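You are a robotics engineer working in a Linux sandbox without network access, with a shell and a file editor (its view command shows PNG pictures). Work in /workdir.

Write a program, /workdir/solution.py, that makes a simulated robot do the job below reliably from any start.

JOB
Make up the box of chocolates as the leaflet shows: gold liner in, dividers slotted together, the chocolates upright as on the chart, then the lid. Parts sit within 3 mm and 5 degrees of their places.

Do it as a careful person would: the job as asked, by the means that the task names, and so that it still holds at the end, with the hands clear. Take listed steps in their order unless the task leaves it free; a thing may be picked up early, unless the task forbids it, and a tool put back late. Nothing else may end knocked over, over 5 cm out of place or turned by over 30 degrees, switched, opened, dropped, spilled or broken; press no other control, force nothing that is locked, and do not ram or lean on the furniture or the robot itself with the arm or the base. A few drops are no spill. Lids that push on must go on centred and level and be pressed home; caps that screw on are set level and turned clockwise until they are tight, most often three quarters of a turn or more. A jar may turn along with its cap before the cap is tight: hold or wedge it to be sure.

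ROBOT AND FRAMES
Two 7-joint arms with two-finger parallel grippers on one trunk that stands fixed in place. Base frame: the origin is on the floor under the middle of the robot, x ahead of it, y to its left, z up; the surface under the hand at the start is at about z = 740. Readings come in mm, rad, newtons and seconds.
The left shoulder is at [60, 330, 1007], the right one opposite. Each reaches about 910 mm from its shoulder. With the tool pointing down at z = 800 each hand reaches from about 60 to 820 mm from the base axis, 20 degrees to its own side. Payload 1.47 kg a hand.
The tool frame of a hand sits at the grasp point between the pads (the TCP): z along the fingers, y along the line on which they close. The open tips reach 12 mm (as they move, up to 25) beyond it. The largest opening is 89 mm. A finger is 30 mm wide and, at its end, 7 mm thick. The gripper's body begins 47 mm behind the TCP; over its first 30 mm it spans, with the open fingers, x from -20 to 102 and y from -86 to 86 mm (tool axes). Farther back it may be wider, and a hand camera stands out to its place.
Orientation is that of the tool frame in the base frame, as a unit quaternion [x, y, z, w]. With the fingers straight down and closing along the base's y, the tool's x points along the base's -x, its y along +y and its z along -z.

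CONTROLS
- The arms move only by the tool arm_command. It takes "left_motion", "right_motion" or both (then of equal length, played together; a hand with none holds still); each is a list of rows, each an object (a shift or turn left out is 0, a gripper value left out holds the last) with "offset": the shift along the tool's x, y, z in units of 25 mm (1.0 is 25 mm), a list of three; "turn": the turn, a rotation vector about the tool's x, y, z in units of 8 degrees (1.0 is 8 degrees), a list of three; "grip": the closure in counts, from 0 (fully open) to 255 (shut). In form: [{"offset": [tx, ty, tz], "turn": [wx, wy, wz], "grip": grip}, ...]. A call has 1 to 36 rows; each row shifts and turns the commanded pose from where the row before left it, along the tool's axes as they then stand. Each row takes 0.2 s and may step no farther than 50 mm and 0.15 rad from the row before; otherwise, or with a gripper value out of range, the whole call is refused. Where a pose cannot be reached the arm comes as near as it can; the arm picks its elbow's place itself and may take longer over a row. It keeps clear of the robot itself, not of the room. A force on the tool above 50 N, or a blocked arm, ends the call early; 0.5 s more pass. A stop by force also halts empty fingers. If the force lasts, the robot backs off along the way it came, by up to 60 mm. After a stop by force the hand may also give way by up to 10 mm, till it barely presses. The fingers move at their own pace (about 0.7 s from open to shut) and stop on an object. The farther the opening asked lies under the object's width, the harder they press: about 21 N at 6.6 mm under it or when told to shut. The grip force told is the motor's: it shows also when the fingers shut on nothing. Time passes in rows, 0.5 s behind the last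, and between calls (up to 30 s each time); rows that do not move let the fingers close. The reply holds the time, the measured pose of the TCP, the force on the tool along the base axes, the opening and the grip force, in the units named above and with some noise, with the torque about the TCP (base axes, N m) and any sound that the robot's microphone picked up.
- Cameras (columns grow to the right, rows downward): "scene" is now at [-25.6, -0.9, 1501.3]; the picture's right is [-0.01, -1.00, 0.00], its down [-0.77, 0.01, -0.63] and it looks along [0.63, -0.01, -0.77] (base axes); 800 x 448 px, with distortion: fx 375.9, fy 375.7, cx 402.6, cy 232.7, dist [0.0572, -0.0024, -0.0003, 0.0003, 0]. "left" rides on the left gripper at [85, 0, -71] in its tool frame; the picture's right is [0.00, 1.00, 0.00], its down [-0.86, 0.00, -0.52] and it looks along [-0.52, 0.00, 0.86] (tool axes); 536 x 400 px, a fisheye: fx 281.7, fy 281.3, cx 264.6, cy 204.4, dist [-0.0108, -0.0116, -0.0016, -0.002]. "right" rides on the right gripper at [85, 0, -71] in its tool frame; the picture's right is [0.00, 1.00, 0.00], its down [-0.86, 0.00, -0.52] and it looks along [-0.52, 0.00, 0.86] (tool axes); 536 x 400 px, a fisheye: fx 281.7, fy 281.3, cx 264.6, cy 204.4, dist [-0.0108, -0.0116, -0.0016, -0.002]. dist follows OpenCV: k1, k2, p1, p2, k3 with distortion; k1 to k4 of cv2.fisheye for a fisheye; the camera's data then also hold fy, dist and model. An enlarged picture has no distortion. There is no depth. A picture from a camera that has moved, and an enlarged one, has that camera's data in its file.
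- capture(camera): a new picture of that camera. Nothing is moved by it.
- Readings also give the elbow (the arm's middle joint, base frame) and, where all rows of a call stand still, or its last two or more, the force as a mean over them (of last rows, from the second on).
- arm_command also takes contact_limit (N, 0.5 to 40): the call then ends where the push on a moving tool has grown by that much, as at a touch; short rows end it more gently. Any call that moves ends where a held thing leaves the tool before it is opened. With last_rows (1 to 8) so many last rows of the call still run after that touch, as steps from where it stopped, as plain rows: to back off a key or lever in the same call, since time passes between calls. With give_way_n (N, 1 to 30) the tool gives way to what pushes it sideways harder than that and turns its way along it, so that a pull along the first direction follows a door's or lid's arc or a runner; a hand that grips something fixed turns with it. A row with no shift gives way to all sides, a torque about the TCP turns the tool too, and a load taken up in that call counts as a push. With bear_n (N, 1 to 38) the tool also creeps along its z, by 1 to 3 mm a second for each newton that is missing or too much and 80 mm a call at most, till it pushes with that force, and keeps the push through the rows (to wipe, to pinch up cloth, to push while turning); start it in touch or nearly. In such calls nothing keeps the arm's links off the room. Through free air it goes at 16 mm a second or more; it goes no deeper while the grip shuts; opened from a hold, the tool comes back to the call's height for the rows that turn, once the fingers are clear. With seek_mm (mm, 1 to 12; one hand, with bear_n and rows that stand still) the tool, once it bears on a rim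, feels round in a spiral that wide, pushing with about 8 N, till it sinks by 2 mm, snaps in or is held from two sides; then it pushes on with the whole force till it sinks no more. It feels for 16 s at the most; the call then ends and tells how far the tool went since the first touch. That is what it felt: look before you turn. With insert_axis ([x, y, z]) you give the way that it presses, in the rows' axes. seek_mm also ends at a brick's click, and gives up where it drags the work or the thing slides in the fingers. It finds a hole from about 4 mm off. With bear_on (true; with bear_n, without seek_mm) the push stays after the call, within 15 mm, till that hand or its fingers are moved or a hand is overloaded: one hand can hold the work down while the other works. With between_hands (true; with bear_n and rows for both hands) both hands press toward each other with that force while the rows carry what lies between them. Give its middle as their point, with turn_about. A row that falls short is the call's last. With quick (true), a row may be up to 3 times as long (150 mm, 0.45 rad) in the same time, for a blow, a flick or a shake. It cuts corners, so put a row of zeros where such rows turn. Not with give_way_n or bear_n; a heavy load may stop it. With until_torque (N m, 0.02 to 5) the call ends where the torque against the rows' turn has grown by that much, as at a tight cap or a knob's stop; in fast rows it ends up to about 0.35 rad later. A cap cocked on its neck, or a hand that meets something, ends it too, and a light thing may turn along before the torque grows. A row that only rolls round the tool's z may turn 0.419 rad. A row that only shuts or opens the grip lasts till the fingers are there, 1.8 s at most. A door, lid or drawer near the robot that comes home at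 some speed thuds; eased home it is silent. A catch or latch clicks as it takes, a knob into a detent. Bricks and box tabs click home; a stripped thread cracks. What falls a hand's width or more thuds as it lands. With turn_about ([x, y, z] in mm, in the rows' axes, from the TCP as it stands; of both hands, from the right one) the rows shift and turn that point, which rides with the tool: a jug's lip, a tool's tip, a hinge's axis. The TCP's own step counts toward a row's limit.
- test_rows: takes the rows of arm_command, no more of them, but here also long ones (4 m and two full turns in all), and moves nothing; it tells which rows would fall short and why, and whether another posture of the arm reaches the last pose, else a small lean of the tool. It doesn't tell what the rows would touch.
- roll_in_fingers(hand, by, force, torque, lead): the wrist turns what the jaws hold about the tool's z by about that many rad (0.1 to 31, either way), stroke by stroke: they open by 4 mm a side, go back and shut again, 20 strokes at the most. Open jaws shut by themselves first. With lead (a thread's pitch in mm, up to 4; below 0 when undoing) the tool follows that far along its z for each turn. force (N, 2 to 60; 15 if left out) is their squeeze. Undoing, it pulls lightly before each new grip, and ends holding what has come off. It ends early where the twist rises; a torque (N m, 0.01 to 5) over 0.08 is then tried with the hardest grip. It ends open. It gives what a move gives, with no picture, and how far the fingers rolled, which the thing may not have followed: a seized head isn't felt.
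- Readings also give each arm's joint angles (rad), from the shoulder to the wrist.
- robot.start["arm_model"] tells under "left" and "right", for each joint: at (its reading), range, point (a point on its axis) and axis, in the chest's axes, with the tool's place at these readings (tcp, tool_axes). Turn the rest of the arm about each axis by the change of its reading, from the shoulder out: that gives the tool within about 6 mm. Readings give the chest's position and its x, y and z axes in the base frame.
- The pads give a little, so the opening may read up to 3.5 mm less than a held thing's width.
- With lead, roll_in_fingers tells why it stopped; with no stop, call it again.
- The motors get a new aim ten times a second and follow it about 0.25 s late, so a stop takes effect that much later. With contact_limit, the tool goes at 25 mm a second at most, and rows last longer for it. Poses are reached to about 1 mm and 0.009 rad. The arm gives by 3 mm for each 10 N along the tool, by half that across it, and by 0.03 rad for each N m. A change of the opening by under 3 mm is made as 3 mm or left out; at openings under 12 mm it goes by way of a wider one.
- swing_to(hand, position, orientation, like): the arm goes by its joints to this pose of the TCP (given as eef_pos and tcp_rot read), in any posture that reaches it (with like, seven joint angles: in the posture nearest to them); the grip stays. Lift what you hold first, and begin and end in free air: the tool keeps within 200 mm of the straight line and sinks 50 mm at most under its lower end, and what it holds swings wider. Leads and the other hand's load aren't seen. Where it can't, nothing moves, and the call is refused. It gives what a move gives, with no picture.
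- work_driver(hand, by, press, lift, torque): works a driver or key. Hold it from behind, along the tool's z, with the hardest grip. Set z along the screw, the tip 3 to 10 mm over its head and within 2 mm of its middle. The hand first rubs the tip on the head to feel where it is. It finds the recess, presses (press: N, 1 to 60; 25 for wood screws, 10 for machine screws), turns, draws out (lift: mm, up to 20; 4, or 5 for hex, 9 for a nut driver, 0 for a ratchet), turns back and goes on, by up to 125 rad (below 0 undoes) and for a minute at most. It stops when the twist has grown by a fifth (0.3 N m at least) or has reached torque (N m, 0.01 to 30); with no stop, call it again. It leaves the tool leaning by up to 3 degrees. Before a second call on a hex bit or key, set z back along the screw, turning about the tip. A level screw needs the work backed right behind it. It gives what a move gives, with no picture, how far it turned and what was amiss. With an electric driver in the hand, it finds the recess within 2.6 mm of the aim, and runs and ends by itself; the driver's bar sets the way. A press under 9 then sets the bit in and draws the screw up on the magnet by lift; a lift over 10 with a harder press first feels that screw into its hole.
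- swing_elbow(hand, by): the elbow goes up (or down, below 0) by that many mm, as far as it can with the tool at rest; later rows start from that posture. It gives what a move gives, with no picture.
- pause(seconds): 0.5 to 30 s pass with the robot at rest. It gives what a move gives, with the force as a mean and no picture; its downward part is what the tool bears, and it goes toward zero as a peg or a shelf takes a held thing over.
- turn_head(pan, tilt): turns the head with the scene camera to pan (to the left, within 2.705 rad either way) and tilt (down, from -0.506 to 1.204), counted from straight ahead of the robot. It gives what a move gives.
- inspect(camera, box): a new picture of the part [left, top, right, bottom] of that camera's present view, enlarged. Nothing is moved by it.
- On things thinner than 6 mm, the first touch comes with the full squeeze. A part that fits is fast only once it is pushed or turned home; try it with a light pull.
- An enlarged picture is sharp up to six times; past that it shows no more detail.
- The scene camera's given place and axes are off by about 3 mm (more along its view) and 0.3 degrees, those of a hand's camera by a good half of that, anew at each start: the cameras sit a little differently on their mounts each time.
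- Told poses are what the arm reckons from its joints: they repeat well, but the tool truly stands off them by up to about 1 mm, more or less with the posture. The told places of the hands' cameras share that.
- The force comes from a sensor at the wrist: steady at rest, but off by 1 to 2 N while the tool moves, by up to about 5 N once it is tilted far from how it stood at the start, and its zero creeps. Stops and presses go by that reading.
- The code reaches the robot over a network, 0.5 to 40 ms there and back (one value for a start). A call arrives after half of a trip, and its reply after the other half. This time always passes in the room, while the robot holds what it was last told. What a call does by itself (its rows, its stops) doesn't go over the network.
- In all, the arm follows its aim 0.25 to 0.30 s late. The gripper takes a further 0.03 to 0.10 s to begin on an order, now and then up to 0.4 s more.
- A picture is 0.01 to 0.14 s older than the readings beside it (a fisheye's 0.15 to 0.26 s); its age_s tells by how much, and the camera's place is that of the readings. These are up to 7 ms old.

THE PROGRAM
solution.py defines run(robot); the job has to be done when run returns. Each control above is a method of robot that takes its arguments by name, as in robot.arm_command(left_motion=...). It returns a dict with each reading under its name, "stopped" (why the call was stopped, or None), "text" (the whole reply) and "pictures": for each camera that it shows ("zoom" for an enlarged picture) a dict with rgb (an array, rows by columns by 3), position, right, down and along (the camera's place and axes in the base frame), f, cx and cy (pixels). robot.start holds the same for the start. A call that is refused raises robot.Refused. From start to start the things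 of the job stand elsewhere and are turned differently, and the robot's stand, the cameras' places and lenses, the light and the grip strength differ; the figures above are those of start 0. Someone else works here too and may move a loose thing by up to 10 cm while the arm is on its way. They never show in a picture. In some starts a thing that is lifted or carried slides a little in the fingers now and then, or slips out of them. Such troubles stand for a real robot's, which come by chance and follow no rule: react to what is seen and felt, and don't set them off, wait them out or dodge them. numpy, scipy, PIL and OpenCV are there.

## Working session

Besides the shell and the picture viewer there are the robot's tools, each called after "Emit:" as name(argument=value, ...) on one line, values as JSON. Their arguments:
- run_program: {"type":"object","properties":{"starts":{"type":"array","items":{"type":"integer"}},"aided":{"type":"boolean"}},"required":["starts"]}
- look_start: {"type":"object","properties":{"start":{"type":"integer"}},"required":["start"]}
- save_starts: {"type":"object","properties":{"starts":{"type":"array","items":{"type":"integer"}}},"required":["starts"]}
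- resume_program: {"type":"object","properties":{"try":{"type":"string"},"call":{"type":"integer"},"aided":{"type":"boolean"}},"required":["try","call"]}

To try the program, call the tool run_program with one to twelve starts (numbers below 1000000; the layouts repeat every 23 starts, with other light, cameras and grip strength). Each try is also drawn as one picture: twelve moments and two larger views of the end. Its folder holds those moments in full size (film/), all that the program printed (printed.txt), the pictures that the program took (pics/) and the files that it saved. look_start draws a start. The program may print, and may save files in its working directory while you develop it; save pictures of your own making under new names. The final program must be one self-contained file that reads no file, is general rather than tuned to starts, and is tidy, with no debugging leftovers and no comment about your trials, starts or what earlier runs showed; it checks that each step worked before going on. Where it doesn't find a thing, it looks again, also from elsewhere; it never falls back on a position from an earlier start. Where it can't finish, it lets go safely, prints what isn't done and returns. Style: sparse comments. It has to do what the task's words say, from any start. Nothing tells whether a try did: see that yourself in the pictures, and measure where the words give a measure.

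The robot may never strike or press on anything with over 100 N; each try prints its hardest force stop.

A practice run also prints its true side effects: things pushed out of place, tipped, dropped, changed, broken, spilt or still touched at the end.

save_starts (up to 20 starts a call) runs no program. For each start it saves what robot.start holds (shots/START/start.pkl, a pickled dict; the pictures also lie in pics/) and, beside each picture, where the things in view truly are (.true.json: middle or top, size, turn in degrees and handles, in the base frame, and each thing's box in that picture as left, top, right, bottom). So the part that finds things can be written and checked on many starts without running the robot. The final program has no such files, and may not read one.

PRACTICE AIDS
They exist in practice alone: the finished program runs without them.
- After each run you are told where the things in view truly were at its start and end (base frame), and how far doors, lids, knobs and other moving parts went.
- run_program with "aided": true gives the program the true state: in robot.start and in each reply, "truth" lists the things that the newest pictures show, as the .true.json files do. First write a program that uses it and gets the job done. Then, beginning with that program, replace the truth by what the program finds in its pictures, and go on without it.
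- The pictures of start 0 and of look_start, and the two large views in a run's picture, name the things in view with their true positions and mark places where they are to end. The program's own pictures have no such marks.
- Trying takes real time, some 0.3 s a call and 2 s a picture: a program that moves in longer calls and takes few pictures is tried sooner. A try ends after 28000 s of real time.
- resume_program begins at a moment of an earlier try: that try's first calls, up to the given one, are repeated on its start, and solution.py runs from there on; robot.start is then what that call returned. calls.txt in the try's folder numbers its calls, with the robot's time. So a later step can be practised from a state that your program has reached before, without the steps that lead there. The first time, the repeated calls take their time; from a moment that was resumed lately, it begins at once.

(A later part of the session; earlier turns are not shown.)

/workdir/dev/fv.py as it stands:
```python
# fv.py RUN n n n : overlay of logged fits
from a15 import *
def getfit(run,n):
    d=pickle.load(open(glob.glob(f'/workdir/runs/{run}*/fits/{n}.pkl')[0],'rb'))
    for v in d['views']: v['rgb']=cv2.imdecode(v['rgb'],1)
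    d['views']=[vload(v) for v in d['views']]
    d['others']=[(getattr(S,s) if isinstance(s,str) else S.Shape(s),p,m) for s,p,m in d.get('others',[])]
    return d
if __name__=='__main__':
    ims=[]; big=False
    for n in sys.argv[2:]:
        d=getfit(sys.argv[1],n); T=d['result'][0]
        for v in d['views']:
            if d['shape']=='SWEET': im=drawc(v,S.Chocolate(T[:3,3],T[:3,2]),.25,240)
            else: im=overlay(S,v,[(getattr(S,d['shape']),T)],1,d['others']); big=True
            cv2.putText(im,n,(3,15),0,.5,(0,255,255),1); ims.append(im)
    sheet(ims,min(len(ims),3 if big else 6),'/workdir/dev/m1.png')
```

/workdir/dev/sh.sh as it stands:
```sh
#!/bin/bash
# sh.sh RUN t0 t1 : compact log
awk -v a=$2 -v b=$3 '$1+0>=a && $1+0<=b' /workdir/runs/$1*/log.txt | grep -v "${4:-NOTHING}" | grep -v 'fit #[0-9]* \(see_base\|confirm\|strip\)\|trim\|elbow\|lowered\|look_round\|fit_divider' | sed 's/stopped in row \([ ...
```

Emit:
run_program(starts=[152,153,154,155,156,157,158,159,160,161,162,163], aided=true)

```text
start 152: the program ran to its end; ended at 1359 s after 928 calls; force stops 0; side effects: none; picture: runs/050_start152/film.png
truly, at the start (base frame, mm): red box bottom middle [620.0, 82.0, 754.0], turned -77.0 degrees; gold liner middle [787.0, 330.0, 758.0], turned -90.0 degrees; long divider middle [670.0, -180.0, 762.0], turned -90.0 degrees; long divider middle [700.0, -180.0, 762.0], turned -90.0 degrees; short divider middle [580.0, -180.0, 762.0], turned -90.0 degrees; short divider middle [610.0, -180.0, 762.0], turned -90.0 degrees; short divider middle [640.0, -180.0, 762.0], turned -90.0 degrees; raspberry chocolate middle [580.0, 272.0, 758.0], turned -122.0 degrees; white chocolate middle [668.0, 428.0, 758.0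], turned -176.0 degrees; green tea chocolate middle [462.0, 126.0, 750.0], turned 117.0 degrees; dark chocolate middle [610.0, 475.0, 758.0], turned -90.0 degrees; gold foil chocolate middle [463.0, 70.0, 750.0], turned 30.0 degrees; strawberry chocolate middle [580.0, 330.0, 758.0], turned -109.0 degrees; strawberry chocolate middle [515.0, 457.0, 755.0], turned 34.0 degrees; gold foil chocolate middle [799.0, 188.0, 758.0], turned -39.0 degrees; dark chocolate middle [763.0, 483.0, 758.0], turned -25.0 degrees
truly, at the end (base frame, mm): red box bottom middle [433.0, -55.0, 746.0], turned -90.0 degrees; gold liner middle [433.0, -55.0, 753.0], turned -89.0 degrees; long divider middle [412.0, -55.0, 755.0], turned -89.0 degrees; long divider middle [454.0, -54.0, 755.0], turned -89.0 degrees; short divider middle [433.0, -13.0, 755.0], turned -179.0 degrees; short divider middle [434.0, -97.0, 755.0], turned -179.0 degrees; short divider middle [433.0, -55.0, 755.0], turned -179.0 degrees; raspberry chocolate middle [474.0, 8.0, 756.0], turned -156.0 degrees; white chocolate middle [392.0, -77.0, 756.0], turned 124.0 degrees; green tea chocolate middle [391.0, -34.0, 756.0], turned 113.0 degrees; dark chocolate middle [390.0, 8.0, 756.0], turned -144.0 degrees; gold foil chocolate middle [428.0, 8.0, 756.0], turned 21.0 degrees; strawberry chocolate middle [433.0, -35.0, 756.0], turned -143.0 degrees; strawberry chocolate middle [434.0, -76.0, 756.0], turned -11.0 degrees; dark chocolate middle [478.0, -118.0, 756.0], turned -71.0 degrees; green tea chocolate middle [475.0, -75.0, 756.0], turned 40.0 degrees

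start 153: the program ran to its end; ended at 20774 s after 6256 calls; force stops 0; side effects: none; picture: runs/050_start153/film.png
truly, at the start (base frame, mm): red box bottom middle [585.0, -1.0, 756.0], turned 69.0 degrees; gold liner middle [737.0, 280.0, 758.0], turned -90.0 degrees; long divider middle [620.0, -230.0, 762.0], turned -90.0 degrees; long divider middle [650.0, -230.0, 762.0], turned -90.0 degrees; short divider middle [530.0, -230.0, 762.0], turned -90.0 degrees; short divider middle [560.0, -230.0, 762.0], turned -90.0 degrees; short divider middle [590.0, -230.0, 762.0], turned -90.0 degrees; raspberry chocolate middle [506.0, 225.0, 758.0], turned -23.0 degrees; white chocolate middle [477.0, 352.0, 758.0], turned 125.0 degrees; green tea chocolate middle [589.0, 261.0, 758.0], turned -52.0 degrees; dark chocolate middle [499.0, 438.0, 758.0], turned 139.0 degrees; gold foil chocolate middle [367.0, 84.0, 750.0], turned 90.0 degrees; strawberry chocolate middle [556.0, 357.0, 758.0], turned 98.0 degrees; strawberry chocolate middle [496.0, 292.0, 758.0], turned -122.0 degrees; gold foil chocolate middle [775.0, 8.0, 760.0], turned -34.0 degrees; dark chocolate middle [597.0, 444.0, 758.0], turned 78.0 degrees
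truly, at the end (base frame, mm): red box bottom middle [569.0, 1.0, 754.0], turned 90.0 degrees; gold liner middle [569.0, 2.0, 761.0], turned -90.0 degrees; long divider middle [548.0, 2.0, 763.0], turned -90.0 degrees; long divider middle [590.0, 3.0, 763.0], turned -90.0 degrees; short divider middle [569.0, 44.0, 763.0], turned -180.0 degrees; short divider middle [569.0, -39.0, 763.0], turned -180.0 degrees; short divider middle [569.0, 2.0, 763.0], turned -180.0 degrees; raspberry chocolate middle [611.0, 66.0, 764.0], turned -41.0 degrees; white chocolate middle [527.0, -20.0, 764.0], turned 88.0 degrees; green tea chocolate middle [611.0, -19.0, 764.0], turned -82.0 degrees; dark chocolate middle [527.0, 64.0, 764.0], turned 90.0 degrees; gold foil chocolate middle [569.0, 65.0, 764.0], turned 101.0 degrees; strawberry chocolate middle [570.0, -18.0, 764.0], turned 0.0 degrees; strawberry chocolate middle [569.0, 22.0, 764.0], turned -152.0 degrees; gold foil chocolate middle [548.0, 53.0, 782.0], turned -113.0 degrees; dark chocolate middle [612.0, -61.0, 764.0], turned 67.0 degrees

start 154: the program ran to its end; ended at 1548 s after 1003 calls; force stops 0; side effects: none; picture: runs/050_start154/film.png
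truly, at the start (base frame, mm): red box bottom middle [635.0, -20.0, 754.0], turned -90.0 degrees; gold liner middle [787.0, 230.0, 758.0], turned -90.0 degrees; long divider middle [670.0, -280.0, 762.0], turned -90.0 degrees; long divider middle [700.0, -280.0, 762.0], turned -90.0 degrees; short divider middle [580.0, -280.0, 762.0], turned -90.0 degrees; short divider middle [610.0, -280.0, 762.0], turned -90.0 degrees; short divider middle [640.0, -280.0, 762.0], turned -90.0 degrees; raspberry chocolate middle [536.0, 153.0, 758.0], turned 164.0 degrees; white chocolate middle [611.0, 358.0, 758.0], turned 0.0 degrees; green tea chocolate middle [473.0, 132.0, 750.0], turned -127.0 degrees; dark chocolate middle [565.0, 395.0, 758.0], turned 94.0 degrees; gold foil chocolate middle [585.0, 211.0, 758.0], turned -81.0 degrees; strawberry chocolate middle [559.0, 327.0, 758.0], turned 64.0 degrees; strawberry chocolate middle [673.0, 246.0, 758.0], turned 137.0 degrees; gold foil chocolate middle [802.0, -5.0, 760.0], turned 122.0 degrees; dark chocolate middle [670.0, 375.0, 758.0], turned -90.0 degrees
truly, at the end (base frame, mm): red box bottom middle [434.0, -65.0, 746.0], turned -90.0 degrees; gold liner middle [434.0, -65.0, 753.0], turned -91.0 degrees; long divider middle [414.0, -64.0, 755.0], turned -90.0 degrees; long divider middle [456.0, -65.0, 755.0], turned -91.0 degrees; short divider middle [435.0, -23.0, 755.0], turned 180.0 degrees; short divider middle [434.0, -107.0, 755.0], turned 179.0 degrees; short divider middle [435.0, -65.0, 755.0], turned 179.0 degrees; raspberry chocolate middle [478.0, -2.0, 756.0], turned 135.0 degrees; white chocolate middle [393.0, -86.0, 756.0], turned -55.0 degrees; green tea chocolate middle [476.0,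 -86.0, 756.0], turned -151.0 degrees; dark chocolate middle [393.0, -1.0, 756.0], turned 51.0 degrees; gold foil chocolate middle [434.0, -3.0, 756.0], turned -109.0 degrees; strawberry chocolate middle [434.0, -86.0, 756.0], turned 42.0 degrees; strawberry chocolate middle [434.0, -44.0, 756.0], turned 131.0 degrees; dark chocolate middle [476.0, -129.0, 756.0], turned 176.0 degrees; green tea chocolate middle [392.0, -44.0, 756.0], turned 77.0 degrees

start 155: the program ran to its end; ended at 1475 s after 985 calls; force stops 0; side effects: none; picture: runs/050_start155/film.png
truly, at the start (base frame, mm): red box bottom middle [603.0, 21.0, 754.0], turned -26.0 degrees; gold liner middle [787.0, 280.0, 758.0], turned -90.0 degrees; long divider middle [670.0, -230.0, 762.0], turned -90.0 degrees; long divider middle [700.0, -230.0, 762.0], turned -90.0 degrees; short divider middle [580.0, -230.0, 762.0], turned -90.0 degrees; short divider middle [610.0, -230.0, 762.0], turned -90.0 degrees; short divider middle [640.0, -230.0, 762.0], turned -90.0 degrees; raspberry chocolate middle [564.0, 150.0, 758.0], turned 90.0 degrees; white chocolate middle [546.0, 320.0, 758.0], turned -65.0 degrees; green tea chocolate middle [534.0, 250.0, 758.0], turned 131.0 degrees; dark chocolate middle [551.0, 450.0, 758.0], turned -169.0 degrees; gold foil chocolate middle [612.0, 270.0, 758.0], turned 154.0 degrees; strawberry chocolate middle [538.0, 381.0, 758.0], turned 86.0 degrees; strawberry chocolate middle [640.0, 326.0, 758.0], turned -85.0 degrees; gold foil chocolate middle [780.0, -87.0, 758.0], turned 46.0 degrees; dark chocolate middle [768.0, 414.0, 758.0], turned 155.0 degrees
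truly, at the end (base frame, mm): red box bottom middle [435.0, -71.0, 746.0], turned -90.0 degrees; gold liner middle [434.0, -70.0, 753.0], turned -90.0 degrees; long divider middle [412.0, -70.0, 755.0], turned -90.0 degrees; long divider middle [455.0, -70.0, 755.0], turned -90.0 degrees; short divider middle [433.0, -28.0, 755.0], turned -180.0 degrees; short divider middle [434.0, -112.0, 755.0], turned -179.0 degrees; short divider middle [434.0, -70.0, 755.0], turned -180.0 degrees; raspberry chocolate middle [393.0, -134.0, 756.0], turned 53.0 degrees; white chocolate middle [475.0, -49.0, 756.0], turned -104.0 degrees; green tea chocolate middle [476.0, -92.0, 756.0], turned 79.0 degrees; dark chocolate middle [392.0, -7.0, 756.0], turned 145.0 degrees; gold foil chocolate middle [427.0, -134.0, 756.0], turned 101.0 degrees; strawberry chocolate middle [428.0, -92.0, 756.0], turned 30.0 degrees; strawberry chocolate middle [427.0, -50.0, 756.0], turned -132.0 degrees; gold foil chocolate middle [427.0, -7.0, 756.0], turned 0.0 degrees; dark chocolate middle [476.0, -133.0, 756.0], turned 103.0 degrees

start 156: the program ran to its end; ended at 2190 s after 1344 calls; force stops 0; side effects: none; picture: runs/050_start156/film.png
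truly, at the start (base frame, mm): red box bottom middle [635.0, 30.0, 754.0], turned -90.0 degrees; gold liner middle [787.0, 280.0, 758.0], turned -90.0 degrees; long divider middle [670.0, -230.0, 762.0], turned -90.0 degrees; long divider middle [700.0, -230.0, 762.0], turned -90.0 degrees; short divider middle [580.0, -230.0, 762.0], turned -90.0 degrees; short divider middle [610.0, -230.0, 762.0], turned -90.0 degrees; short divider middle [640.0, -230.0, 762.0], turned -90.0 degrees; raspberry chocolate middle [408.0, 219.0, 750.0], turned 153.0 degrees; white chocolate middle [512.0, 346.0, 754.0], turned 33.0 degrees; green tea chocolate middle [649.0, 259.0, 758.0], turned -126.0 degrees; dark chocolate middle [610.0, 425.0, 758.0], turned -90.0 degrees; gold foil chocolate middle [422.0, 48.0, 750.0], turned 76.0 degrees; strawberry chocolate middle [512.0, 415.0, 754.0], turned -143.0 degrees; strawberry chocolate middle [589.0, 308.0, 758.0], turned -43.0 degrees; gold foil chocolate middle [735.0, 93.0, 760.0], turned 107.0 degrees; dark chocolate middle [793.0, 398.0, 758.0], turned -52.0 degrees
truly, at the end (base frame, mm): red box bottom middle [434.0, -78.0, 746.0], turned -90.0 degrees; gold liner middle [434.0, -78.0, 753.0], turned -90.0 degrees; long divider middle [414.0, -78.0, 755.0], turned -90.0 degrees; long divider middle [455.0, -78.0, 755.0], turned -90.0 degrees; short divider middle [434.0, -36.0, 755.0], turned 0.0 degrees; short divider middle [434.0, -119.0, 755.0], turned -180.0 degrees; short divider middle [434.0, -77.0, 755.0], turned -180.0 degrees; raspberry chocolate middle [475.0, -15.0, 756.0], turned 132.0 degrees; white chocolate middle [476.0, -56.0, 756.0], turned -6.0 degrees; green tea chocolate middle [476.0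, -98.0, 756.0], turned -178.0 degrees; dark chocolate middle [392.0, -15.0, 756.0], turned -139.0 degrees; gold foil chocolate middle [433.0, -14.0, 756.0], turned 73.0 degrees; strawberry chocolate middle [434.0, -99.0, 756.0], turned -125.0 degrees; strawberry chocolate middle [434.0, -57.0, 756.0], turned -135.0 degrees; gold foil chocolate middle [434.0, -141.0, 756.0], turned 72.0 degrees; dark chocolate middle [476.0, -141.0, 756.0], turned -104.0 degrees

start 157: the program ran to its end; ended at 1613 s after 1040 calls; force stops 0; side effects: none; picture: runs/050_start157/film.png
truly, at the start (base frame, mm): red box bottom middle [544.0, -52.0, 753.0], turned 174.0 degrees; gold liner middle [926.0, 276.0, 758.0], turned 178.0 degrees; long divider middle [720.0, -280.0, 762.0], turned -90.0 degrees; long divider middle [750.0, -280.0, 762.0], turned -90.0 degrees; short divider middle [630.0, -280.0, 762.0], turned -90.0 degrees; short divider middle [660.0, -280.0, 762.0], turned -90.0 degrees; short divider middle [690.0, -280.0, 762.0], turned -90.0 degrees; raspberry chocolate middle [595.0, 67.0, 758.0], turned 151.0 degrees; white chocolate middle [586.0, 294.0, 758.0], turned -76.0 degrees; green tea chocolate middle [703.0, 111.0, 758.0], turned 80.0 degrees; dark chocolate middle [625.0, 397.0, 758.0], turned 67.0 degrees; gold foil chocolate middle [702.0, 170.0, 758.0], turned 90.0 degrees; strawberry chocolate middle [639.0, 341.0, 758.0], turned -10.0 degrees; strawberry chocolate middle [708.0, 331.0, 758.0], turned 61.0 degrees; gold foil chocolate middle [790.0, -62.0, 760.0], turned -55.0 degrees; dark chocolate middle [764.0, 398.0, 758.0], turned -115.0 degrees
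truly, at the end (base frame, mm): red box bottom middle [453.0, -6.0, 746.0], turned -91.0 degrees; gold liner middle [453.0, -7.0, 753.0], turned 89.0 degrees; long divider middle [432.0, -7.0, 755.0], turned -91.0 degrees; long divider middle [474.0, -7.0, 755.0], turned -91.0 degrees; short divider middle [454.0, 35.0, 755.0], turned 179.0 degrees; short divider middle [453.0, -49.0, 755.0], turned 180.0 degrees; short divider middle [453.0, -7.0, 755.0], turned 179.0 degrees; raspberry chocolate middle [496.0, 58.0, 756.0], turned 142.0 degrees; white chocolate middle [411.0, -27.0, 756.0], turned -118.0 degrees; green tea chocolate middle [411.0, 14.0, 756.0], turned 57.0 degrees; dark chocolate middle [412.0, 57.0, 756.0], turned 19.0 degrees; gold foil chocolate middle [455.0, 56.0, 756.0], turned 63.0 degrees; strawberry chocolate middle [453.0, 14.0, 756.0], turned -72.0 degrees; strawberry chocolate middle [453.0, -28.0, 756.0], turned 13.0 degrees; dark chocolate middle [494.0, -71.0, 756.0], turned 160.0 degrees; green tea chocolate middle [496.0, -29.0, 756.0], turned 173.0 degrees

start 158: the program ran to its end; ended at 1383 s after 936 calls; force stops 0; side effects: none; picture: runs/050_start158/film.png
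truly, at the start (base frame, mm): red box bottom middle [430.0, -83.0, 752.0], turned -174.0 degrees; gold liner middle [797.0, 270.0, 758.0], turned -23.0 degrees; long divider middle [620.0, -330.0, 762.0], turned -90.0 degrees; long divider middle [650.0, -330.0, 762.0], turned -90.0 degrees; short divider middle [530.0, -330.0, 762.0], turned -90.0 degrees; short divider middle [560.0, -330.0, 762.0], turned -90.0 degrees; short divider middle [590.0, -330.0, 762.0], turned -90.0 degrees; raspberry chocolate middle [622.0, 165.0, 758.0], turned 18.0 degrees; white chocolate middle [437.0, 211.0, 750.0], turned -152.0 degrees; green tea chocolate middle [463.0, 116.0, 754.0], turned 158.0 degrees; dark chocolate middle [560.0, 325.0, 758.0], turned -90.0 degrees; gold foil chocolate middle [491.0, 67.0, 758.0], turned 169.0 degrees; strawberry chocolate middle [462.0, 318.0, 754.0], turned 15.0 degrees; strawberry chocolate middle [544.0, 193.0, 758.0], turned 64.0 degrees; gold foil chocolate middle [733.0, 30.0, 760.0], turned -108.0 degrees; dark chocolate middle [654.0, 333.0, 758.0], turned 172.0 degrees
truly, at the end (base frame, mm): red box bottom middle [381.0, -71.0, 746.0], turned -90.0 degrees; gold liner middle [380.0, -71.0, 753.0], turned -90.0 degrees; long divider middle [359.0, -70.0, 755.0], turned -90.0 degrees; long divider middle [401.0, -71.0, 755.0], turned -90.0 degrees; short divider middle [380.0, -28.0, 755.0], turned 180.0 degrees; short divider middle [380.0, -112.0, 755.0], turned -180.0 degrees; short divider middle [381.0, -71.0, 755.0], turned -180.0 degrees; raspberry chocolate middle [339.0, -133.0, 756.0], turned -23.0 degrees; white chocolate middle [422.0, -50.0, 756.0], turned 128.0 degrees; green tea chocolate middle [423.0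, -92.0, 756.0], turned 115.0 degrees; dark chocolate middle [337.0, -9.0, 756.0], turned -140.0 degrees; gold foil chocolate middle [381.0, -9.0, 756.0], turned 149.0 degrees; strawberry chocolate middle [381.0, -92.0, 756.0], turned -39.0 degrees; strawberry chocolate middle [381.0, -50.0, 756.0], turned 29.0 degrees; gold foil chocolate middle [380.0, -134.0, 756.0], turned -136.0 degrees; dark chocolate middle [422.0, -133.0, 756.0], turned 150.0 degrees

start 159: the program ran to its end; ended at 1659 s after 1078 calls; force stops 0; side effects: none; picture: runs/050_start159/film.png
truly, at the start (base frame, mm): red box bottom middle [599.0, -77.0, 754.0], turned -29.0 degrees; gold liner middle [837.0, 180.0, 758.0], turned -90.0 degrees; long divider middle [720.0, -330.0, 762.0], turned -90.0 degrees; long divider middle [750.0, -330.0, 762.0], turned -90.0 degrees; short divider middle [630.0, -330.0, 762.0], turned -90.0 degrees; short divider middle [660.0, -330.0, 762.0], turned -90.0 degrees; short divider middle [690.0, -330.0, 762.0], turned -90.0 degrees; raspberry chocolate middle [612.0, 166.0, 758.0], turned -57.0 degrees; white chocolate middle [546.0, 214.0, 750.0], turned -10.0 degrees; green tea chocolate middle [563.0, 65.0, 754.0], turned 66.0 degrees; dark chocolate middle [606.0, 355.0, 758.0], turned 114.0 degrees; gold foil chocolate middle [621.0, 111.0, 758.0], turned -45.0 degrees; strawberry chocolate middle [657.0, 254.0, 758.0], turned 3.0 degrees; strawberry chocolate middle [607.0, 301.0, 758.0], turned 87.0 degrees; gold foil chocolate middle [863.0, -161.0, 760.0], turned -38.0 degrees; dark chocolate middle [797.0, 321.0, 758.0], turned 110.0 degrees
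truly, at the end (base frame, mm): red box bottom middle [453.0, 2.0, 746.0], turned 90.0 degrees; gold liner middle [452.0, 2.0, 753.0], turned -90.0 degrees; long divider middle [431.0, 2.0, 755.0], turned -90.0 degrees; long divider middle [473.0, 3.0, 755.0], turned -90.0 degrees; short divider middle [452.0, 45.0, 755.0], turned -178.0 degrees; short divider middle [452.0, -40.0, 755.0], turned -179.0 degrees; short divider middle [452.0, 3.0, 755.0], turned -178.0 degrees; raspberry chocolate middle [494.0, 65.0, 756.0], turned -71.0 degrees; white chocolate middle [494.0, 23.0, 756.0], turned -3.0 degrees; green tea chocolate middle [490.0, -19.0, 756.0], turned 10.0 degrees; dark chocolate middle [409.0, 66.0, 756.0], turned 42.0 degrees; gold foil chocolate middle [452.0, 65.0, 756.0], turned -65.0 degrees; strawberry chocolate middle [453.0, 24.0, 756.0], turned -26.0 degrees; strawberry chocolate middle [452.0, -19.0, 756.0], turned 46.0 degrees; dark chocolate middle [488.0, -59.0, 756.0], turned -156.0 degrees; green tea chocolate middle [411.0, 23.0, 756.0], turned 26.0 degrees

start 160: the program ran to its end; ended at 2111 s after 1313 calls; force stops 0; side effects: none; picture: runs/050_start160/film.png
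truly, at the start (base frame, mm): red box bottom middle [625.0, -42.0, 754.0], turned 1.0 degrees; gold liner middle [805.0, 291.0, 758.0], turned 18.0 degrees; long divider middle [670.0, -280.0, 762.0], turned -90.0 degrees; long divider middle [700.0, -280.0, 762.0], turned -90.0 degrees; short divider middle [580.0, -280.0, 762.0], turned -90.0 degrees; short divider middle [610.0, -280.0, 762.0], turned -90.0 degrees; short divider middle [640.0, -280.0, 762.0], turned -90.0 degrees; raspberry chocolate middle [587.0, 116.0, 758.0], turned -130.0 degrees; white chocolate middle [481.0, 297.0, 750.0], turned -25.0 degrees; green tea chocolate middle [611.0, 66.0, 758.0], turned 142.0 degrees; dark chocolate middle [585.0, 393.0, 758.0], turned 71.0 degrees; gold foil chocolate middle [495.0, 77.0, 750.0], turned 77.0 degrees; strawberry chocolate middle [664.0, 242.0, 758.0], turned -2.0 degrees; strawberry chocolate middle [561.0, 277.0, 758.0], turned 38.0 degrees; gold foil chocolate middle [743.0, 91.0, 758.0], turned -125.0 degrees; dark chocolate middle [670.0, 375.0, 758.0], turned -90.0 degrees
truly, at the end (base frame, mm): red box bottom middle [434.0, -47.0, 746.0], turned 90.0 degrees; gold liner middle [434.0, -46.0, 753.0], turned -90.0 degrees; long divider middle [413.0, -47.0, 755.0], turned -90.0 degrees; long divider middle [456.0, -46.0, 755.0], turned -90.0 degrees; short divider middle [435.0, -5.0, 755.0], turned 180.0 degrees; short divider middle [435.0, -88.0, 755.0], turned -179.0 degrees; short divider middle [435.0, -46.0, 755.0], turned -179.0 degrees; raspberry chocolate middle [477.0, 17.0, 756.0], turned -146.0 degrees; white chocolate middle [477.0, -25.0, 756.0], turned -63.0 degrees; green tea chocolate middle [477.0, -67.0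, 756.0], turned 138.0 degrees; dark chocolate middle [393.0, 17.0, 756.0], turned 28.0 degrees; gold foil chocolate middle [435.0, 17.0, 756.0], turned 78.0 degrees; strawberry chocolate middle [434.0, -67.0, 756.0], turned -43.0 degrees; strawberry chocolate middle [435.0, -26.0, 756.0], turned 2.0 degrees; gold foil chocolate middle [435.0, -109.0, 756.0], turned -158.0 degrees; dark chocolate middle [475.0, -109.0, 756.0], turned -71.0 degrees

start 161: the program ran to its end; ended at 2296 s after 1541 calls; force stops 0; side effects: none; picture: runs/050_start161/film.png
truly, at the start (base frame, mm): red box bottom middle [499.0, 7.0, 753.0], turned 82.0 degrees; gold liner middle [787.0, 230.0, 758.0], turned -90.0 degrees; long divider middle [670.0, -280.0, 762.0], turned -90.0 degrees; long divider middle [700.0, -280.0, 762.0], turned -90.0 degrees; short divider middle [580.0, -280.0, 762.0], turned -90.0 degrees; short divider middle [610.0, -280.0, 762.0], turned -90.0 degrees; short divider middle [640.0, -280.0, 762.0], turned -90.0 degrees; raspberry chocolate middle [651.0, 54.0, 758.0], turned -113.0 degrees; white chocolate middle [516.0, 249.0, 755.0], turned 143.0 degrees; green tea chocolate middle [539.0, 163.0, 758.0], turned -77.0 degrees; dark chocolate middle [610.0, 375.0, 758.0], turned -90.0 degrees; gold foil chocolate middle [452.0, 161.0, 750.0], turned 92.0 degrees; strawberry chocolate middle [515.0, 341.0, 755.0], turned -76.0 degrees; strawberry chocolate middle [569.0, 318.0, 758.0], turned -116.0 degrees; gold foil chocolate middle [764.0, 14.0, 760.0], turned 50.0 degrees; dark chocolate middle [750.0, 384.0, 758.0], turned -42.0 degrees
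truly, at the end (base frame, mm): red box bottom middle [435.0, 0.0, 746.0], turned 90.0 degrees; gold liner middle [436.0, 1.0, 753.0], turned -90.0 degrees; long divider middle [415.0, 0.0, 755.0], turned -91.0 degrees; long divider middle [457.0, 1.0, 755.0], turned -91.0 degrees; short divider middle [436.0, 43.0, 755.0], turned -178.0 degrees; short divider middle [436.0, -41.0, 755.0], turned -180.0 degrees; short divider middle [436.0, 1.0, 755.0], turned -180.0 degrees; raspberry chocolate middle [478.0, 63.0, 756.0], turned -116.0 degrees; white chocolate middle [478.0, 22.0, 756.0], turned 2.0 degrees; green tea chocolate middle [394.0, 21.0, 756.0], turned -101.0 degrees; dark chocolate middle [392.0, 61.0, 758.0], turned -146.0 degrees; gold foil chocolate middle [437.0, 63.0, 756.0], turned 82.0 degrees; strawberry chocolate middle [436.0, -20.0, 756.0], turned -121.0 degrees; strawberry chocolate middle [437.0, 22.0, 756.0], turned -155.0 degrees; dark chocolate middle [477.0, -63.0, 756.0], turned -75.0 degrees; green tea chocolate middle [479.0, -21.0, 756.0], turned 40.0 degrees

start 162: the program ran to its end; ended at 1619 s after 1045 calls; force stops 0; side effects: none; picture: runs/050_start162/film.png
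truly, at the start (base frame, mm): red box bottom middle [636.0, 4.0, 756.0], turned 18.0 degrees; gold liner middle [787.0, 280.0, 758.0], turned -90.0 degrees; long divider middle [670.0, -230.0, 762.0], turned -90.0 degrees; long divider middle [700.0, -230.0, 762.0], turned -90.0 degrees; short divider middle [580.0, -230.0, 762.0], turned -90.0 degrees; short divider middle [610.0, -230.0, 762.0], turned -90.0 degrees; short divider middle [640.0, -230.0, 762.0], turned -90.0 degrees; raspberry chocolate middle [628.0, 194.0, 758.0], turned 77.0 degrees; white chocolate middle [670.0, 404.0, 758.0], turned -121.0 degrees; green tea chocolate middle [383.0, 161.0, 750.0], turned 3.0 degrees; dark chocolate middle [551.0, 436.0, 758.0], turned 90.0 degrees; gold foil chocolate middle [673.0, 272.0, 758.0], turned -154.0 degrees; strawberry chocolate middle [579.0, 287.0, 758.0], turned -123.0 degrees; strawberry chocolate middle [516.0, 350.0, 755.0], turned 119.0 degrees; gold foil chocolate middle [816.0, -93.0, 758.0], turned -54.0 degrees; dark chocolate middle [724.0, 406.0, 758.0], turned 62.0 degrees
truly, at the end (base frame, mm): red box bottom middle [434.0, 1.0, 746.0], turned 90.0 degrees; gold liner middle [434.0, 1.0, 753.0], turned -90.0 degrees; long divider middle [413.0, 0.0, 755.0], turned -90.0 degrees; long divider middle [455.0, 1.0, 755.0], turned -90.0 degrees; short divider middle [434.0, 42.0, 755.0], turned -178.0 degrees; short divider middle [434.0, -41.0, 755.0], turned -177.0 degrees; short divider middle [434.0, 1.0, 755.0], turned -178.0 degrees; raspberry chocolate middle [476.0, 64.0, 756.0], turned 58.0 degrees; white chocolate middle [392.0, -21.0, 756.0], turned 180.0 degrees; green tea chocolate middle [475.0, -21.0, 756.0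], turned -48.0 degrees; dark chocolate middle [392.0, 64.0, 756.0], turned -138.0 degrees; gold foil chocolate middle [434.0, 63.0, 756.0], turned 179.0 degrees; strawberry chocolate middle [435.0, 22.0, 756.0], turned -159.0 degrees; strawberry chocolate middle [434.0, -21.0, 756.0], turned 85.0 degrees; gold foil chocolate middle [434.0, -62.0, 756.0], turned -37.0 degrees; dark chocolate middle [476.0, -62.0, 756.0], turned 32.0 degrees

start 163: the program ran to its end; ended at 1812 s after 1146 calls; force stops 0; side effects: none; picture: runs/050_start163/film.png
truly, at the start (base frame, mm): red box bottom middle [554.0, -30.0, 753.0], turned 91.0 degrees; gold liner middle [905.0, 249.0, 758.0], turned 94.0 degrees; long divider middle [720.0, -330.0, 762.0], turned -90.0 degrees; long divider middle [750.0, -330.0, 762.0], turned -90.0 degrees; short divider middle [630.0, -330.0, 762.0], turned -90.0 degrees; short divider middle [660.0, -330.0, 762.0], turned -90.0 degrees; short divider middle [690.0, -330.0, 762.0], turned -90.0 degrees; raspberry chocolate middle [665.0, -69.0, 758.0], turned 51.0 degrees; white chocolate middle [579.0, 204.0, 758.0], turned 103.0 degrees; green tea chocolate middle [613.0, 99.0, 758.0], turned -65.0 degrees; dark chocolate middle [601.0, 347.0, 758.0], turned 50.0 degrees; gold foil chocolate middle [685.0, 83.0, 758.0], turned -73.0 degrees; strawberry chocolate middle [626.0, 266.0, 758.0], turned 140.0 degrees; strawberry chocolate middle [678.0, 278.0, 758.0], turned 105.0 degrees; gold foil chocolate middle [795.0, -177.0, 759.0], turned 157.0 degrees; dark chocolate middle [786.0, 298.0, 758.0], turned -40.0 degrees
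truly, at the end (base frame, mm): red box bottom middle [453.0, -120.0, 746.0], turned 90.0 degrees; gold liner middle [454.0, -119.0, 753.0], turned 90.0 degrees; long divider middle [433.0, -120.0, 755.0], turned -90.0 degrees; long divider middle [475.0, -119.0, 755.0], turned -90.0 degrees; short divider middle [454.0, -77.0, 755.0], turned -179.0 degrees; short divider middle [454.0, -162.0, 755.0], turned -178.0 degrees; short divider middle [454.0, -119.0, 755.0], turned -178.0 degrees; raspberry chocolate middle [496.0, -57.0, 756.0], turned 47.0 degrees; white chocolate middle [497.0, -98.0, 756.0], turned 77.0 degrees; green tea chocolate middle [496.0, -141.0, 756.0], turned -87.0 degrees; dark chocolate middle [412.0, -56.0, 756.0], turned 73.0 degrees; gold foil chocolate middle [454.0, -56.0, 756.0], turned -93.0 degrees; strawberry chocolate middle [454.0, -98.0, 756.0], turned 131.0 degrees; strawberry chocolate middle [454.0, -138.0, 756.0], turned 53.0 degrees; gold foil chocolate middle [453.0, -182.0, 756.0], turned 167.0 degrees; dark chocolate middle [494.0, -183.0, 756.0], turned -59.0 degrees
```

```bash
cd /workdir; for d in runs/050*; do echo "== ${d##*/} $(grep -c TROUBLE $d/log.txt) troubles; $(grep 'made up\|Not done\|Error' $d/log.txt | cut -c1-90) $(tail -1 $d/log.txt)"; done; cat runs/050*/log.txt | grep "TROUBLE\|lay_down\|lift_out\|search$\|look_elsewhere" | sed 's/^ *[0-9]* *//; s/\[.*//; s/long \|short //' | sort | uniq -c | sort -rn
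```

```text
== 050_start152 8 troubles; The box is made up.  1359 end, real 1426 s
== 050_start153 45 troubles; Not done, as a chocolate is not where it was: the chocolates, the lid 20774 end, real 22496 s
== 050_start154 9 troubles; The box is made up.  1548 end, real 1646 s
== 050_start155 11 troubles; The box is made up.  1475 end, real 1540 s
== 050_start156 19 troubles; The box is made up.  2190 end, real 2280 s
== 050_start157 10 troubles; The box is made up.  1613 end, real 1651 s
== 050_start158 10 troubles; The box is made up.  1383 end, real 1389 s
== 050_start159 9 troubles; The box is made up.  1658 end, real 1744 s
== 050_start160 13 troubles; The box is made up.  2111 end, real 2124 s
== 050_start161 18 troubles; The box is made up.  2296 end, real 2035 s
== 050_start162 11 troubles; The box is made up.  1618 end, real 1536 s
== 050_start163 14 troubles; The box is made up.  1812 end, real 1918 s
     51 TROUBLE the chocolate slipped in the fingers
     39 search
     34 lift_out chocolate 
     31 TROUBLE a chocolate is not where it was
     27 TROUBLE the liner slipped in the fingers
     23 TROUBLE the lid slipped in the fingers
     13 TROUBLE the box slipped in the fingers
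     10 TROUBLE a chocolate doesn't sit right in its cell
      6 TROUBLE the divider slipped in the fingers
      4 TROUBLE no hand can take the chocolate
      2 TROUBLE the chocolate is not in the fingers
      2 TROUBLE the box is not where it was
      2 TROUBLE no hand can take the liner
      2 TROUBLE a chocolate doesn't come out of its cell
      1 lay_down
      1 TROUBLE the liner is not in the fingers
      1 TROUBLE the left arm fell short
      1 TROUBLE the divider was askew in the fingers
      1 TROUBLE the divider is not in the fingers
```

```bash
cd /workdir && grep "TROUBLE\|DROP\|TRUE\|lift_out\|search$\|pack_chocolate\|scan\|set_aside" runs/050_start153/log.txt | awk '$1>700' | sed 's/  */ /g' | cut -c1-170 | head -60
```

```text
 705 pack_chocolate chocolate [365.93 86.08 751. ]
 731 fit #102 pack_chocolate gold foil [567.18 63.21 764.11] [-0.4 0.1 0. ] tilt 0 q 3.31
 731 pack_chocolate chocolate [535.12 129.17 758.5 ]
 746 DROP chocolate gold foil at row 3 of 10 pack_chocolate
 749 TROUBLE the chocolate slipped in the fingers
 760 TRUE ('gold foil', [567, 63, 764], 101.0, 0) ('gold foil', [537, 104, 758], -34.0, 0)
 772 pack_chocolate chocolate [537.33 105.2 758.45]
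 792 set_aside
 801 pack_chocolate chocolate [ 535.56 -124.25 758.01]
 830 fit #125 pack_chocolate raspberry [525.07 -61.53 764.01] [0.23 1.36 0. ] tilt 1 q 3.6
 830 pack_chocolate chocolate [506.22 226.27 758.52]
 860 fit #134 pack_chocolate raspberry [609.33 63.63 763.7 ] [-0.2 -0.01 -0. ] tilt 0 q 3.01
 860 pack_chocolate chocolate [589.86 262.11 758.44]
 885 fit #143 pack_chocolate green tea [609.22 -20.7 763.68] [-0.41 -0.15 -0.02] tilt 0 q 4.65
 885 pack_chocolate chocolate [496.31 293.15 758.68]
 911 fit #152 pack_chocolate strawberry [568.09 20.2 764.33] [ 0.2 -1.01 0. ] tilt 0 q 2.98
 911 pack_chocolate chocolate [556.83 358.18 758.49]
 939 fit #161 pack_chocolate strawberry [567.59 -20.37 764.21] [-0.33 0.28 -0.01] tilt 0 q 3.2
 939 pack_chocolate chocolate [477.44 352.93 758.55]
 954 set_aside
 961 pack_chocolate chocolate [392.43 240.1 750.5 ]
 988 fit #173 pack_chocolate white [525.57 -21.06 764.17] [-0.43 -0.12 -0.01] tilt 0 q 4.87
 988 pack_chocolate chocolate [621.08 372.8 758.63]
 995 scan #177 1 s []
 995 TROUBLE a chocolate is not where it was
 1005 TRUE ('gold foil', [567, 63, 764], 101.0, 0) ('gold foil', [535, 126, 758], -101.0, 0)
 1024 scan #180 97 s [('gold foil', [535.0, 126.0, 757.0], 2, 4.5), ('green tea', [610.0, -22.0, 771.0], 15, 4.1)]
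 1024 pack_chocolate chocolate [498.13 437.71 758.24]
 1066 DROP chocolate dark at row 9 of 14 pack_chocolate
 1070 TROUBLE the chocolate slipped in the fingers
 1080 TRUE ('dark choc', [517, 169, 758], 106.0, 0) ('dark choc', [597, 444, 758], 78.0, 0)
 1100 scan #189 118 s [('gold foil', [535.0, 126.0, 757.0], 2, 4.3)]
 1100 lift_out chocolate [568.95 -20.92 766.92]
 1154 pack_chocolate chocolate [568.95 -20.92 766.92]
 1154 set_aside
 1180 scan #193 109 s [('gold foil', [536.0, 126.0, 758.0], 3, 4.4), ('strawberry', [537.0, -127.0, 760.0], 13, 4.3), ('green tea', [610.0, -20.0, 775.0], 14, 4.0), ('gre
 1180 pack_chocolate chocolate [ 537.14 -127.01 760. ]
 1236 fit #202 pack_chocolate strawberry [566.56 -20.86 763.68] [-0.55 -0.28 -0. ] tilt 0 q 2.48
 1236 pack_chocolate chocolate [514.26 168.7 758.81]
 1267 fit #211 pack_chocolate dark [526.83 63.02 764.25] [ 0.82 -0.24 0.01] tilt 1 q 3.91
 1267 pack_chocolate chocolate [598.9 445.09 758.69]
 1282 set_aside
 1291 pack_chocolate chocolate [427.14 216.27 750.5 ]
 1308 TROUBLE the chocolate slipped in the fingers
 1317 TRUE ('dark choc', [526, 63, 764], 90.0, 0) ('dark choc', [426, 217, 750], 88.0, 0)
 1337 scan #224 68 s [('gold foil', [535.0, 126.0, 757.0], 2, 4.6), ('green tea', [610.0, -20.0, 775.0], 8, 4.0), ('green tea', [534.0, 19.0, 778.0], 20, 3.6), ('dark', [
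 1337 pack_chocolate chocolate [424.91 217.64 750.36]
 1395 fit #233 pack_chocolate dark [611.25 -63.41 764.11] [ 0.83 -1.36 0.01] tilt 0 q 4.29
 1395 pack_chocolate chocolate [621.3 373.01 758.19]
 1402 scan #237 1 s []
 1430 fit #243 pack_chocolate white [609.15 21.82 764.12] [-0.8 0.13 -0. ] tilt 0 q 5.08
 1430 search
 1434 scan #244 46 s [('gold foil', [536.0, 126.0, 757.0], 1, 4.2), ('green tea', [529.0, 22.0, 770.0], 8, 4.1), ('green tea', [611.0, -16.0, 771.0], 21, 3.7), ('white', 
 1434 pack_chocolate chocolate [535.7 126.22 757.17]
 1471 DROP chocolate gold foil at row 5 of 10 pack_chocolate
 1474 TROUBLE the chocolate slipped in the fingers
 1485 TRUE ('gold foil', [567, 63, 764], 101.0, 0) ('gold foil', [548, 51, 782], -110.0, 0)
 1504 scan #253 32 s [('dark', [614.0, -58.0, 775.0], 8, 3.2)]
 1504 lift_out chocolate [569.34 -21.36 767.69]
 1553 pack_chocolate chocolate [569.34 -21.36 767.69]
```

```bash
cd /workdir && dev/sh.sh 050_start153 1474 1505 | cut -c1-150 | head -24; grep "TROUBLE\|lift_out\|search$\|pack_chocolate choc\|scan" runs/050_start153/log.txt | awk '$1>1553' | sed 's/  */ /g' | cut -c1-190 | head -34; cat src/b_sweet.py | sed -n '/^def fit_chocolate/,$p'
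```

```text
 1474 TROUBLE the chocolate slipped in the fingers
 1485 TRUE ('gold foil', [567, 63, 764], 101, 0) ('gold foil', [548, 51, 782], -110, 0)
 1485 take_stock
 1496 fit #252 take_stock raspberry [527.27 -61.61 764.11] [ 0.33 1.53 -0. ] tilt 0 q 4.27
 1504 scan #253 32 s [('dark', [614, -58, 775], 8, 3.2)]
 1504 stock 10 white [-0.46 0.16 0.01] 0.44 5.48
 1504 stock 9 green tea [-0.29 -0.2 0.01] 0.06 5.35
 1504 stock 2 green tea [ 0.72 -0.23 0.01] 0.42 5.14
 1504 stock 8 dark [ 0.54 -0.72 0.01] 0.12 4.79
 1504 stock 0 raspberry [ 0.33 1.53 -0. ] 0.48 4.77
 1504 stock 11 raspberry [-0.19 0.48 0.02] 0.52 4.13
 1504 stock 1 white [ 0.85 0. -0. ] 0.45 3.87
 1504 stock 5 strawberry [ 0.71 -0.53 3.62] 20.11 3.39
 1504 stock 6 strawberry [ 0.29 -0.75 -0. ] 0.93 3.15
 1504 stock 7 gold foil [ 0.25 0.68 -0. ] 0.61 2.33
 1504 lift_out chocolate [569.34 -21.36 767.69]
 1578 scan #257 38 s [('strawberry', [537.0, -126.0, 762.0], 11, 4.4), ('green tea', [532.0, 18.0, 773.0], 14, 3.9), ('white', [530.0, -19.0, 773.0], 10, 3.1)]
 1578 pack_chocolate chocolate [ 536.61 -126.29 761.56]
 1636 search
 1647 scan #267 27 s [('dark', [614.0, -62.0, 768.0], 5, 4.3), ('green tea', [613.0, -20.0, 768.0], 4, 4.2), ('white', [612.0, 22.0, 768.0], 10, 4.2)]
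 1680 scan #268 32 s [('raspberry', [609.0, 61.0, 770.0], 7, 3.3), ('white', [530.0, -22.0, 772.0], 24, 3.3), ('raspberry', [533.0, -62.0, 780.0], 19, 2.8)]
 1705 scan #269 21 s [('green tea', [532.0, 19.0, 779.0], 18, 3.9), ('white', [530.0, -19.0, 778.0], 16, 2.7)]
 1729 scan #270 23 s []
 1754 scan #271 22 s []
 1777 scan #272 19 s []
 1801 scan #273 18 s []
 1824 scan #274 21 s []
 1852 scan #275 18 s []
 1880 scan #276 17 s []
 1908 scan #277 17 s []
 1935 scan #278 14 s []
 1959 scan #279 17 s []
 1983 scan #280 18 s []
 2010 scan #281 14 s []
 2034 scan #282 19 s []
 2058 scan #283 19 s []
 2082 scan #284 18 s []
 2109 scan #285 19 s []
 2133 scan #286 20 s []
 2157 scan #287 19 s []
 2182 scan #288 18 s []
 2182 pack_chocolate chocolate [690.68 51.77 760.41]
 2204 scan #290 0 s []
 2204 TROUBLE a chocolate is not where it was
 2236 scan #293 24 s [('green tea', [610.0, -22.0, 773.0], 10, 4.2), ('green tea', [533.0, 17.0, 776.0], 20, 3.8), ('dark', [614.0, -58.0, 776.0], 8, 3.1), ('white', [531.0, -20.0, 775.0], 1
 2236 lift_out chocolate [569.3 -20.32 767.51]
 2288 pack_chocolate chocolate [569.3 -20.32 767.51]
 2314 scan #297 22 s [('strawberry', [538.0, -127.0, 761.0], 12, 4.4), ('green tea', [611.0, -19.0, 778.0], 10, 4.0), ('green tea', [535.0, 18.0, 781.0], 20, 3.4)]
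 2314 pack_chocolate chocolate [ 537.68 -126.9 761.04]
 2374 search
def fit_chocolate(views, centre, spread, axis=None, lean=0.2, count=700):
    """Fits a chocolate near centre (spread: mm along x, y, z); with no axis given it may lie any way."""
    patches = [Patch(view, centre) for view in views if view.inside(view.project(centre), -15 * view.f / view.local(centre)[2])]
    if not patches:
        return Chocolate(centre)
    shown = max(sum(patch.share for patch in patches), 0.8)
    spread = np.array(spread, float)
    centres = centre + RANDOM.normal(size=(2 * count, 3)) * spread
    if axis is None:
        axes = unit(RANDOM.normal(size=centres.shape) + 3 * Z * (RANDOM.random((2 * count, 1)) < 0.3))
    else:
        axes = unit(axis + lean * RANDOM.normal(size=centres.shape))
    for blur, keep in ((1.5, 60), (1.1, 40), (0.8, 25), (0.5, 15), (0.35, 10), (0.3, 6), (0.3, 1)):
        for patch in patches:
            patch.blur(blur)
        edge, colour = (np.sum(v, 0) / shown for v in zip(*[patch.score(centres, axes) for patch in patches]))
        value = 3 * edge + colour.max(1)
        prior = 0.02 * (((centres - centre) / spread) ** 2).sum(1)
        if axis is not None:
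            prior += 0.04 * (1 - axes @ axis) / lean ** 2
        best = np.argsort(prior - value)[:keep]
        if keep > 1:
            parents = np.concatenate([best, RANDOM.choice(best, count)])
            noise = RANDOM.normal(size=(2, len(parents), 3)) * RANDOM.random((len(parents), 1)) * blur
            noise[:, :keep] = 0
            centres = centres[parents] + noise[0] * np.minimum(spread, [1.5, 1.5, 2.5])
            axes = unit(axes[parents] + noise[1] * min(lean, 0.25) * 1.5)
    i = best[0]
    second, first = np.sort(colour[i])[-2:]
    return Chocolate(centres[i], axes[i], KINDS[colour[i].argmax()] if first - second > 0.15 else None, value[i])


def distinct(fits, least, eye):
    """The good fits, without those that lie in line with a better one as seen from the eye."""
    found = []
    for sweet in sorted(fits, key=lambda sweet: -sweet.quality):
        sight = unit(sweet.place - eye)
        if sweet.quality > least and all(np.linalg.norm(np.cross(other.place - eye, sight)) > 19 for other in found):
            found.append(sweet)
    return found
```

```bash
cd /workdir && for s in 152 155 159 161; do echo "== $s"; t=$(grep " fit_lid" runs/050_start$s/log.txt | head -1 | awk '{print $1}'); awk -v t=$t '$1>=t' runs/050_start$s/log.txt | grep "DROP\|TROUBLE\|FOUND\|lowered\|confirm \[\|picked" | sed 's/  */ /g' | cut -c1-120; done; cat dev/f3.py; cat dev/f4.py
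```

```text
== 152
 1219 picked right w 57.2 N 7.3 split [-0. -0.3 0. -0.21] stretch 603 turn None
 1219 DROP lid at row 11 of 18 look_past
 1224 TROUBLE the lid slipped in the fingers
 1237 FOUND [509.36 -18.47 775.03] [88.88 6.2 ]
 1261 picked right w 17.6 N 17.7 split [-0.05 0.11 0. 0.94] stretch 506 turn None
 1270 DROP lid at row 3 of 5 lower
 1280 TROUBLE the lid slipped in the fingers
 1293 FOUND [448.77 -58.22 759.52] [91.39 0.82]
 1325 picked right w 57.2 N 9.0 split [ 0. 0.08 -0. -0.6 ] stretch 411 turn None
 1347 lowered [ 0.4 -0.16 -1.66] [-0.03 0.04 0.15]
 1354 confirm [0.51 0.41 0.67] 0.96
== 155
 1298 picked right w 17.6 N 19.3 split [ 0.03 -0.39 0. -0. ] stretch 598 turn None
 1298 DROP lid at row 18 of 24 look_past
 1304 TROUBLE the lid slipped in the fingers
 1316 FOUND [ 377.26 -123.5 793.09] [78.24 22.15]
 1345 TROUBLE the lid slipped in the fingers
 1357 FOUND [ 377.88 -124.07 793.22] [78.47 22.05]
 1387 picked right w 17.6 N 19.8 split [ 0.08 -0.14 0. 0.81] stretch 267 turn None
 1395 DROP lid at row 0 of 5 lower
 1400 TROUBLE the lid slipped in the fingers
 1412 FOUND [478.54 -71.7 785.44] [118.65 7.99]
 1439 picked left w 17.6 N 19.4 split [-0. 0.13 0. -0.31] stretch 535 turn None
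 1462 lowered [-0.41 0.13 -0.31] [ 0.14 0.02 -0.02]
 1470 confirm [1.29 0.37 1.42] 0.98
== 159
 1541 picked right w 56.9 N 13.1 split [ 0. -0.4 0. -0.01] stretch 614 turn None
 1541 DROP lid at row 15 of 23 look_past
 1546 TROUBLE the lid slipped in the fingers
 1557 FOUND [571.32 -52.69 775.89] [87.15 8.4 ]
 1580 picked right w 17.6 N 17.4 split [ 0.01 0.12 -0. 1.01] stretch 536 turn None
 1580 DROP lid at row 0 of 13 look_past
 1583 TROUBLE the lid slipped in the fingers
 1595 FOUND [569.69 -53.05 775.89] [86.65 8.44]
 1618 picked right w 17.6 N 18.2 split [ 0.01 0.12 -0. 1.01] stretch 535 turn None
 1646 lowered [ 0.23 -0.32 0.74] [0.05 0.36 0.02]
 1653 confirm [0.98 0.41 0.77] 0.96
== 161
 2182 picked right w 56.7 N 13.6 split [-0. -0.2 0. -0.08] stretch 611 turn None
 2182 DROP lid at row 15 of 19 look_past
 2187 TROUBLE the lid slipped in the fingers
 2199 FOUND [477.43 33.1 774.36] [91.53 5.34]
 2221 picked left w 17.7 N 28.2 split [-0.07 0.1 0. -0.98] stretch 449 turn None
 2221 DROP lid at row 0 of 3 look_past
 2223 TROUBLE the lid slipped in the fingers
 2236 FOUND [478.68 32.79 777.31] [89.17 7.47]
 2260 picked left w 17.7 N 27.9 split [-0.07 0.11 0. -1. ] stretch 454 turn None
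 2282 lowered [0.13 0.25 1.91] [ 0.34 -0.43 -0.16]
 2290 confirm [1.33 1.03 2.98] 0.98
from fv import *
ims=[]
for a in sys.argv[1:]:
    run,n=a.split(':'); d=getfit(run,n); T=d['result'][0]
    for v in d['views']:
        im=drawc(v,S.Chocolate(T[:3,3],T[:3,2]),.25,240); cv2.putText(im,a[-10:],(3,15),0,.5,(0,255,255),1); ims.append(im)
sheet(ims,min(6,len(ims)),'/workdir/dev/m1.png')
from fv import *
ims=[]
for a in sys.argv[1:]:
    run,n=a.split(':'); d=getfit('041_start'+run if len(run)==3 else run,n)
    for v in d['views']:
        im=np.uint8(v.rgb.clip(0,255)); im=cv2.resize(im,None,fx=.62,fy=.62,interpolation=cv2.INTER_AREA); cv2.putText(im,a,(3,15),0,.5,(0,0,255),1); ims.append(im)
sheet(ims,4,'/workdir/dev/m1.png')
```

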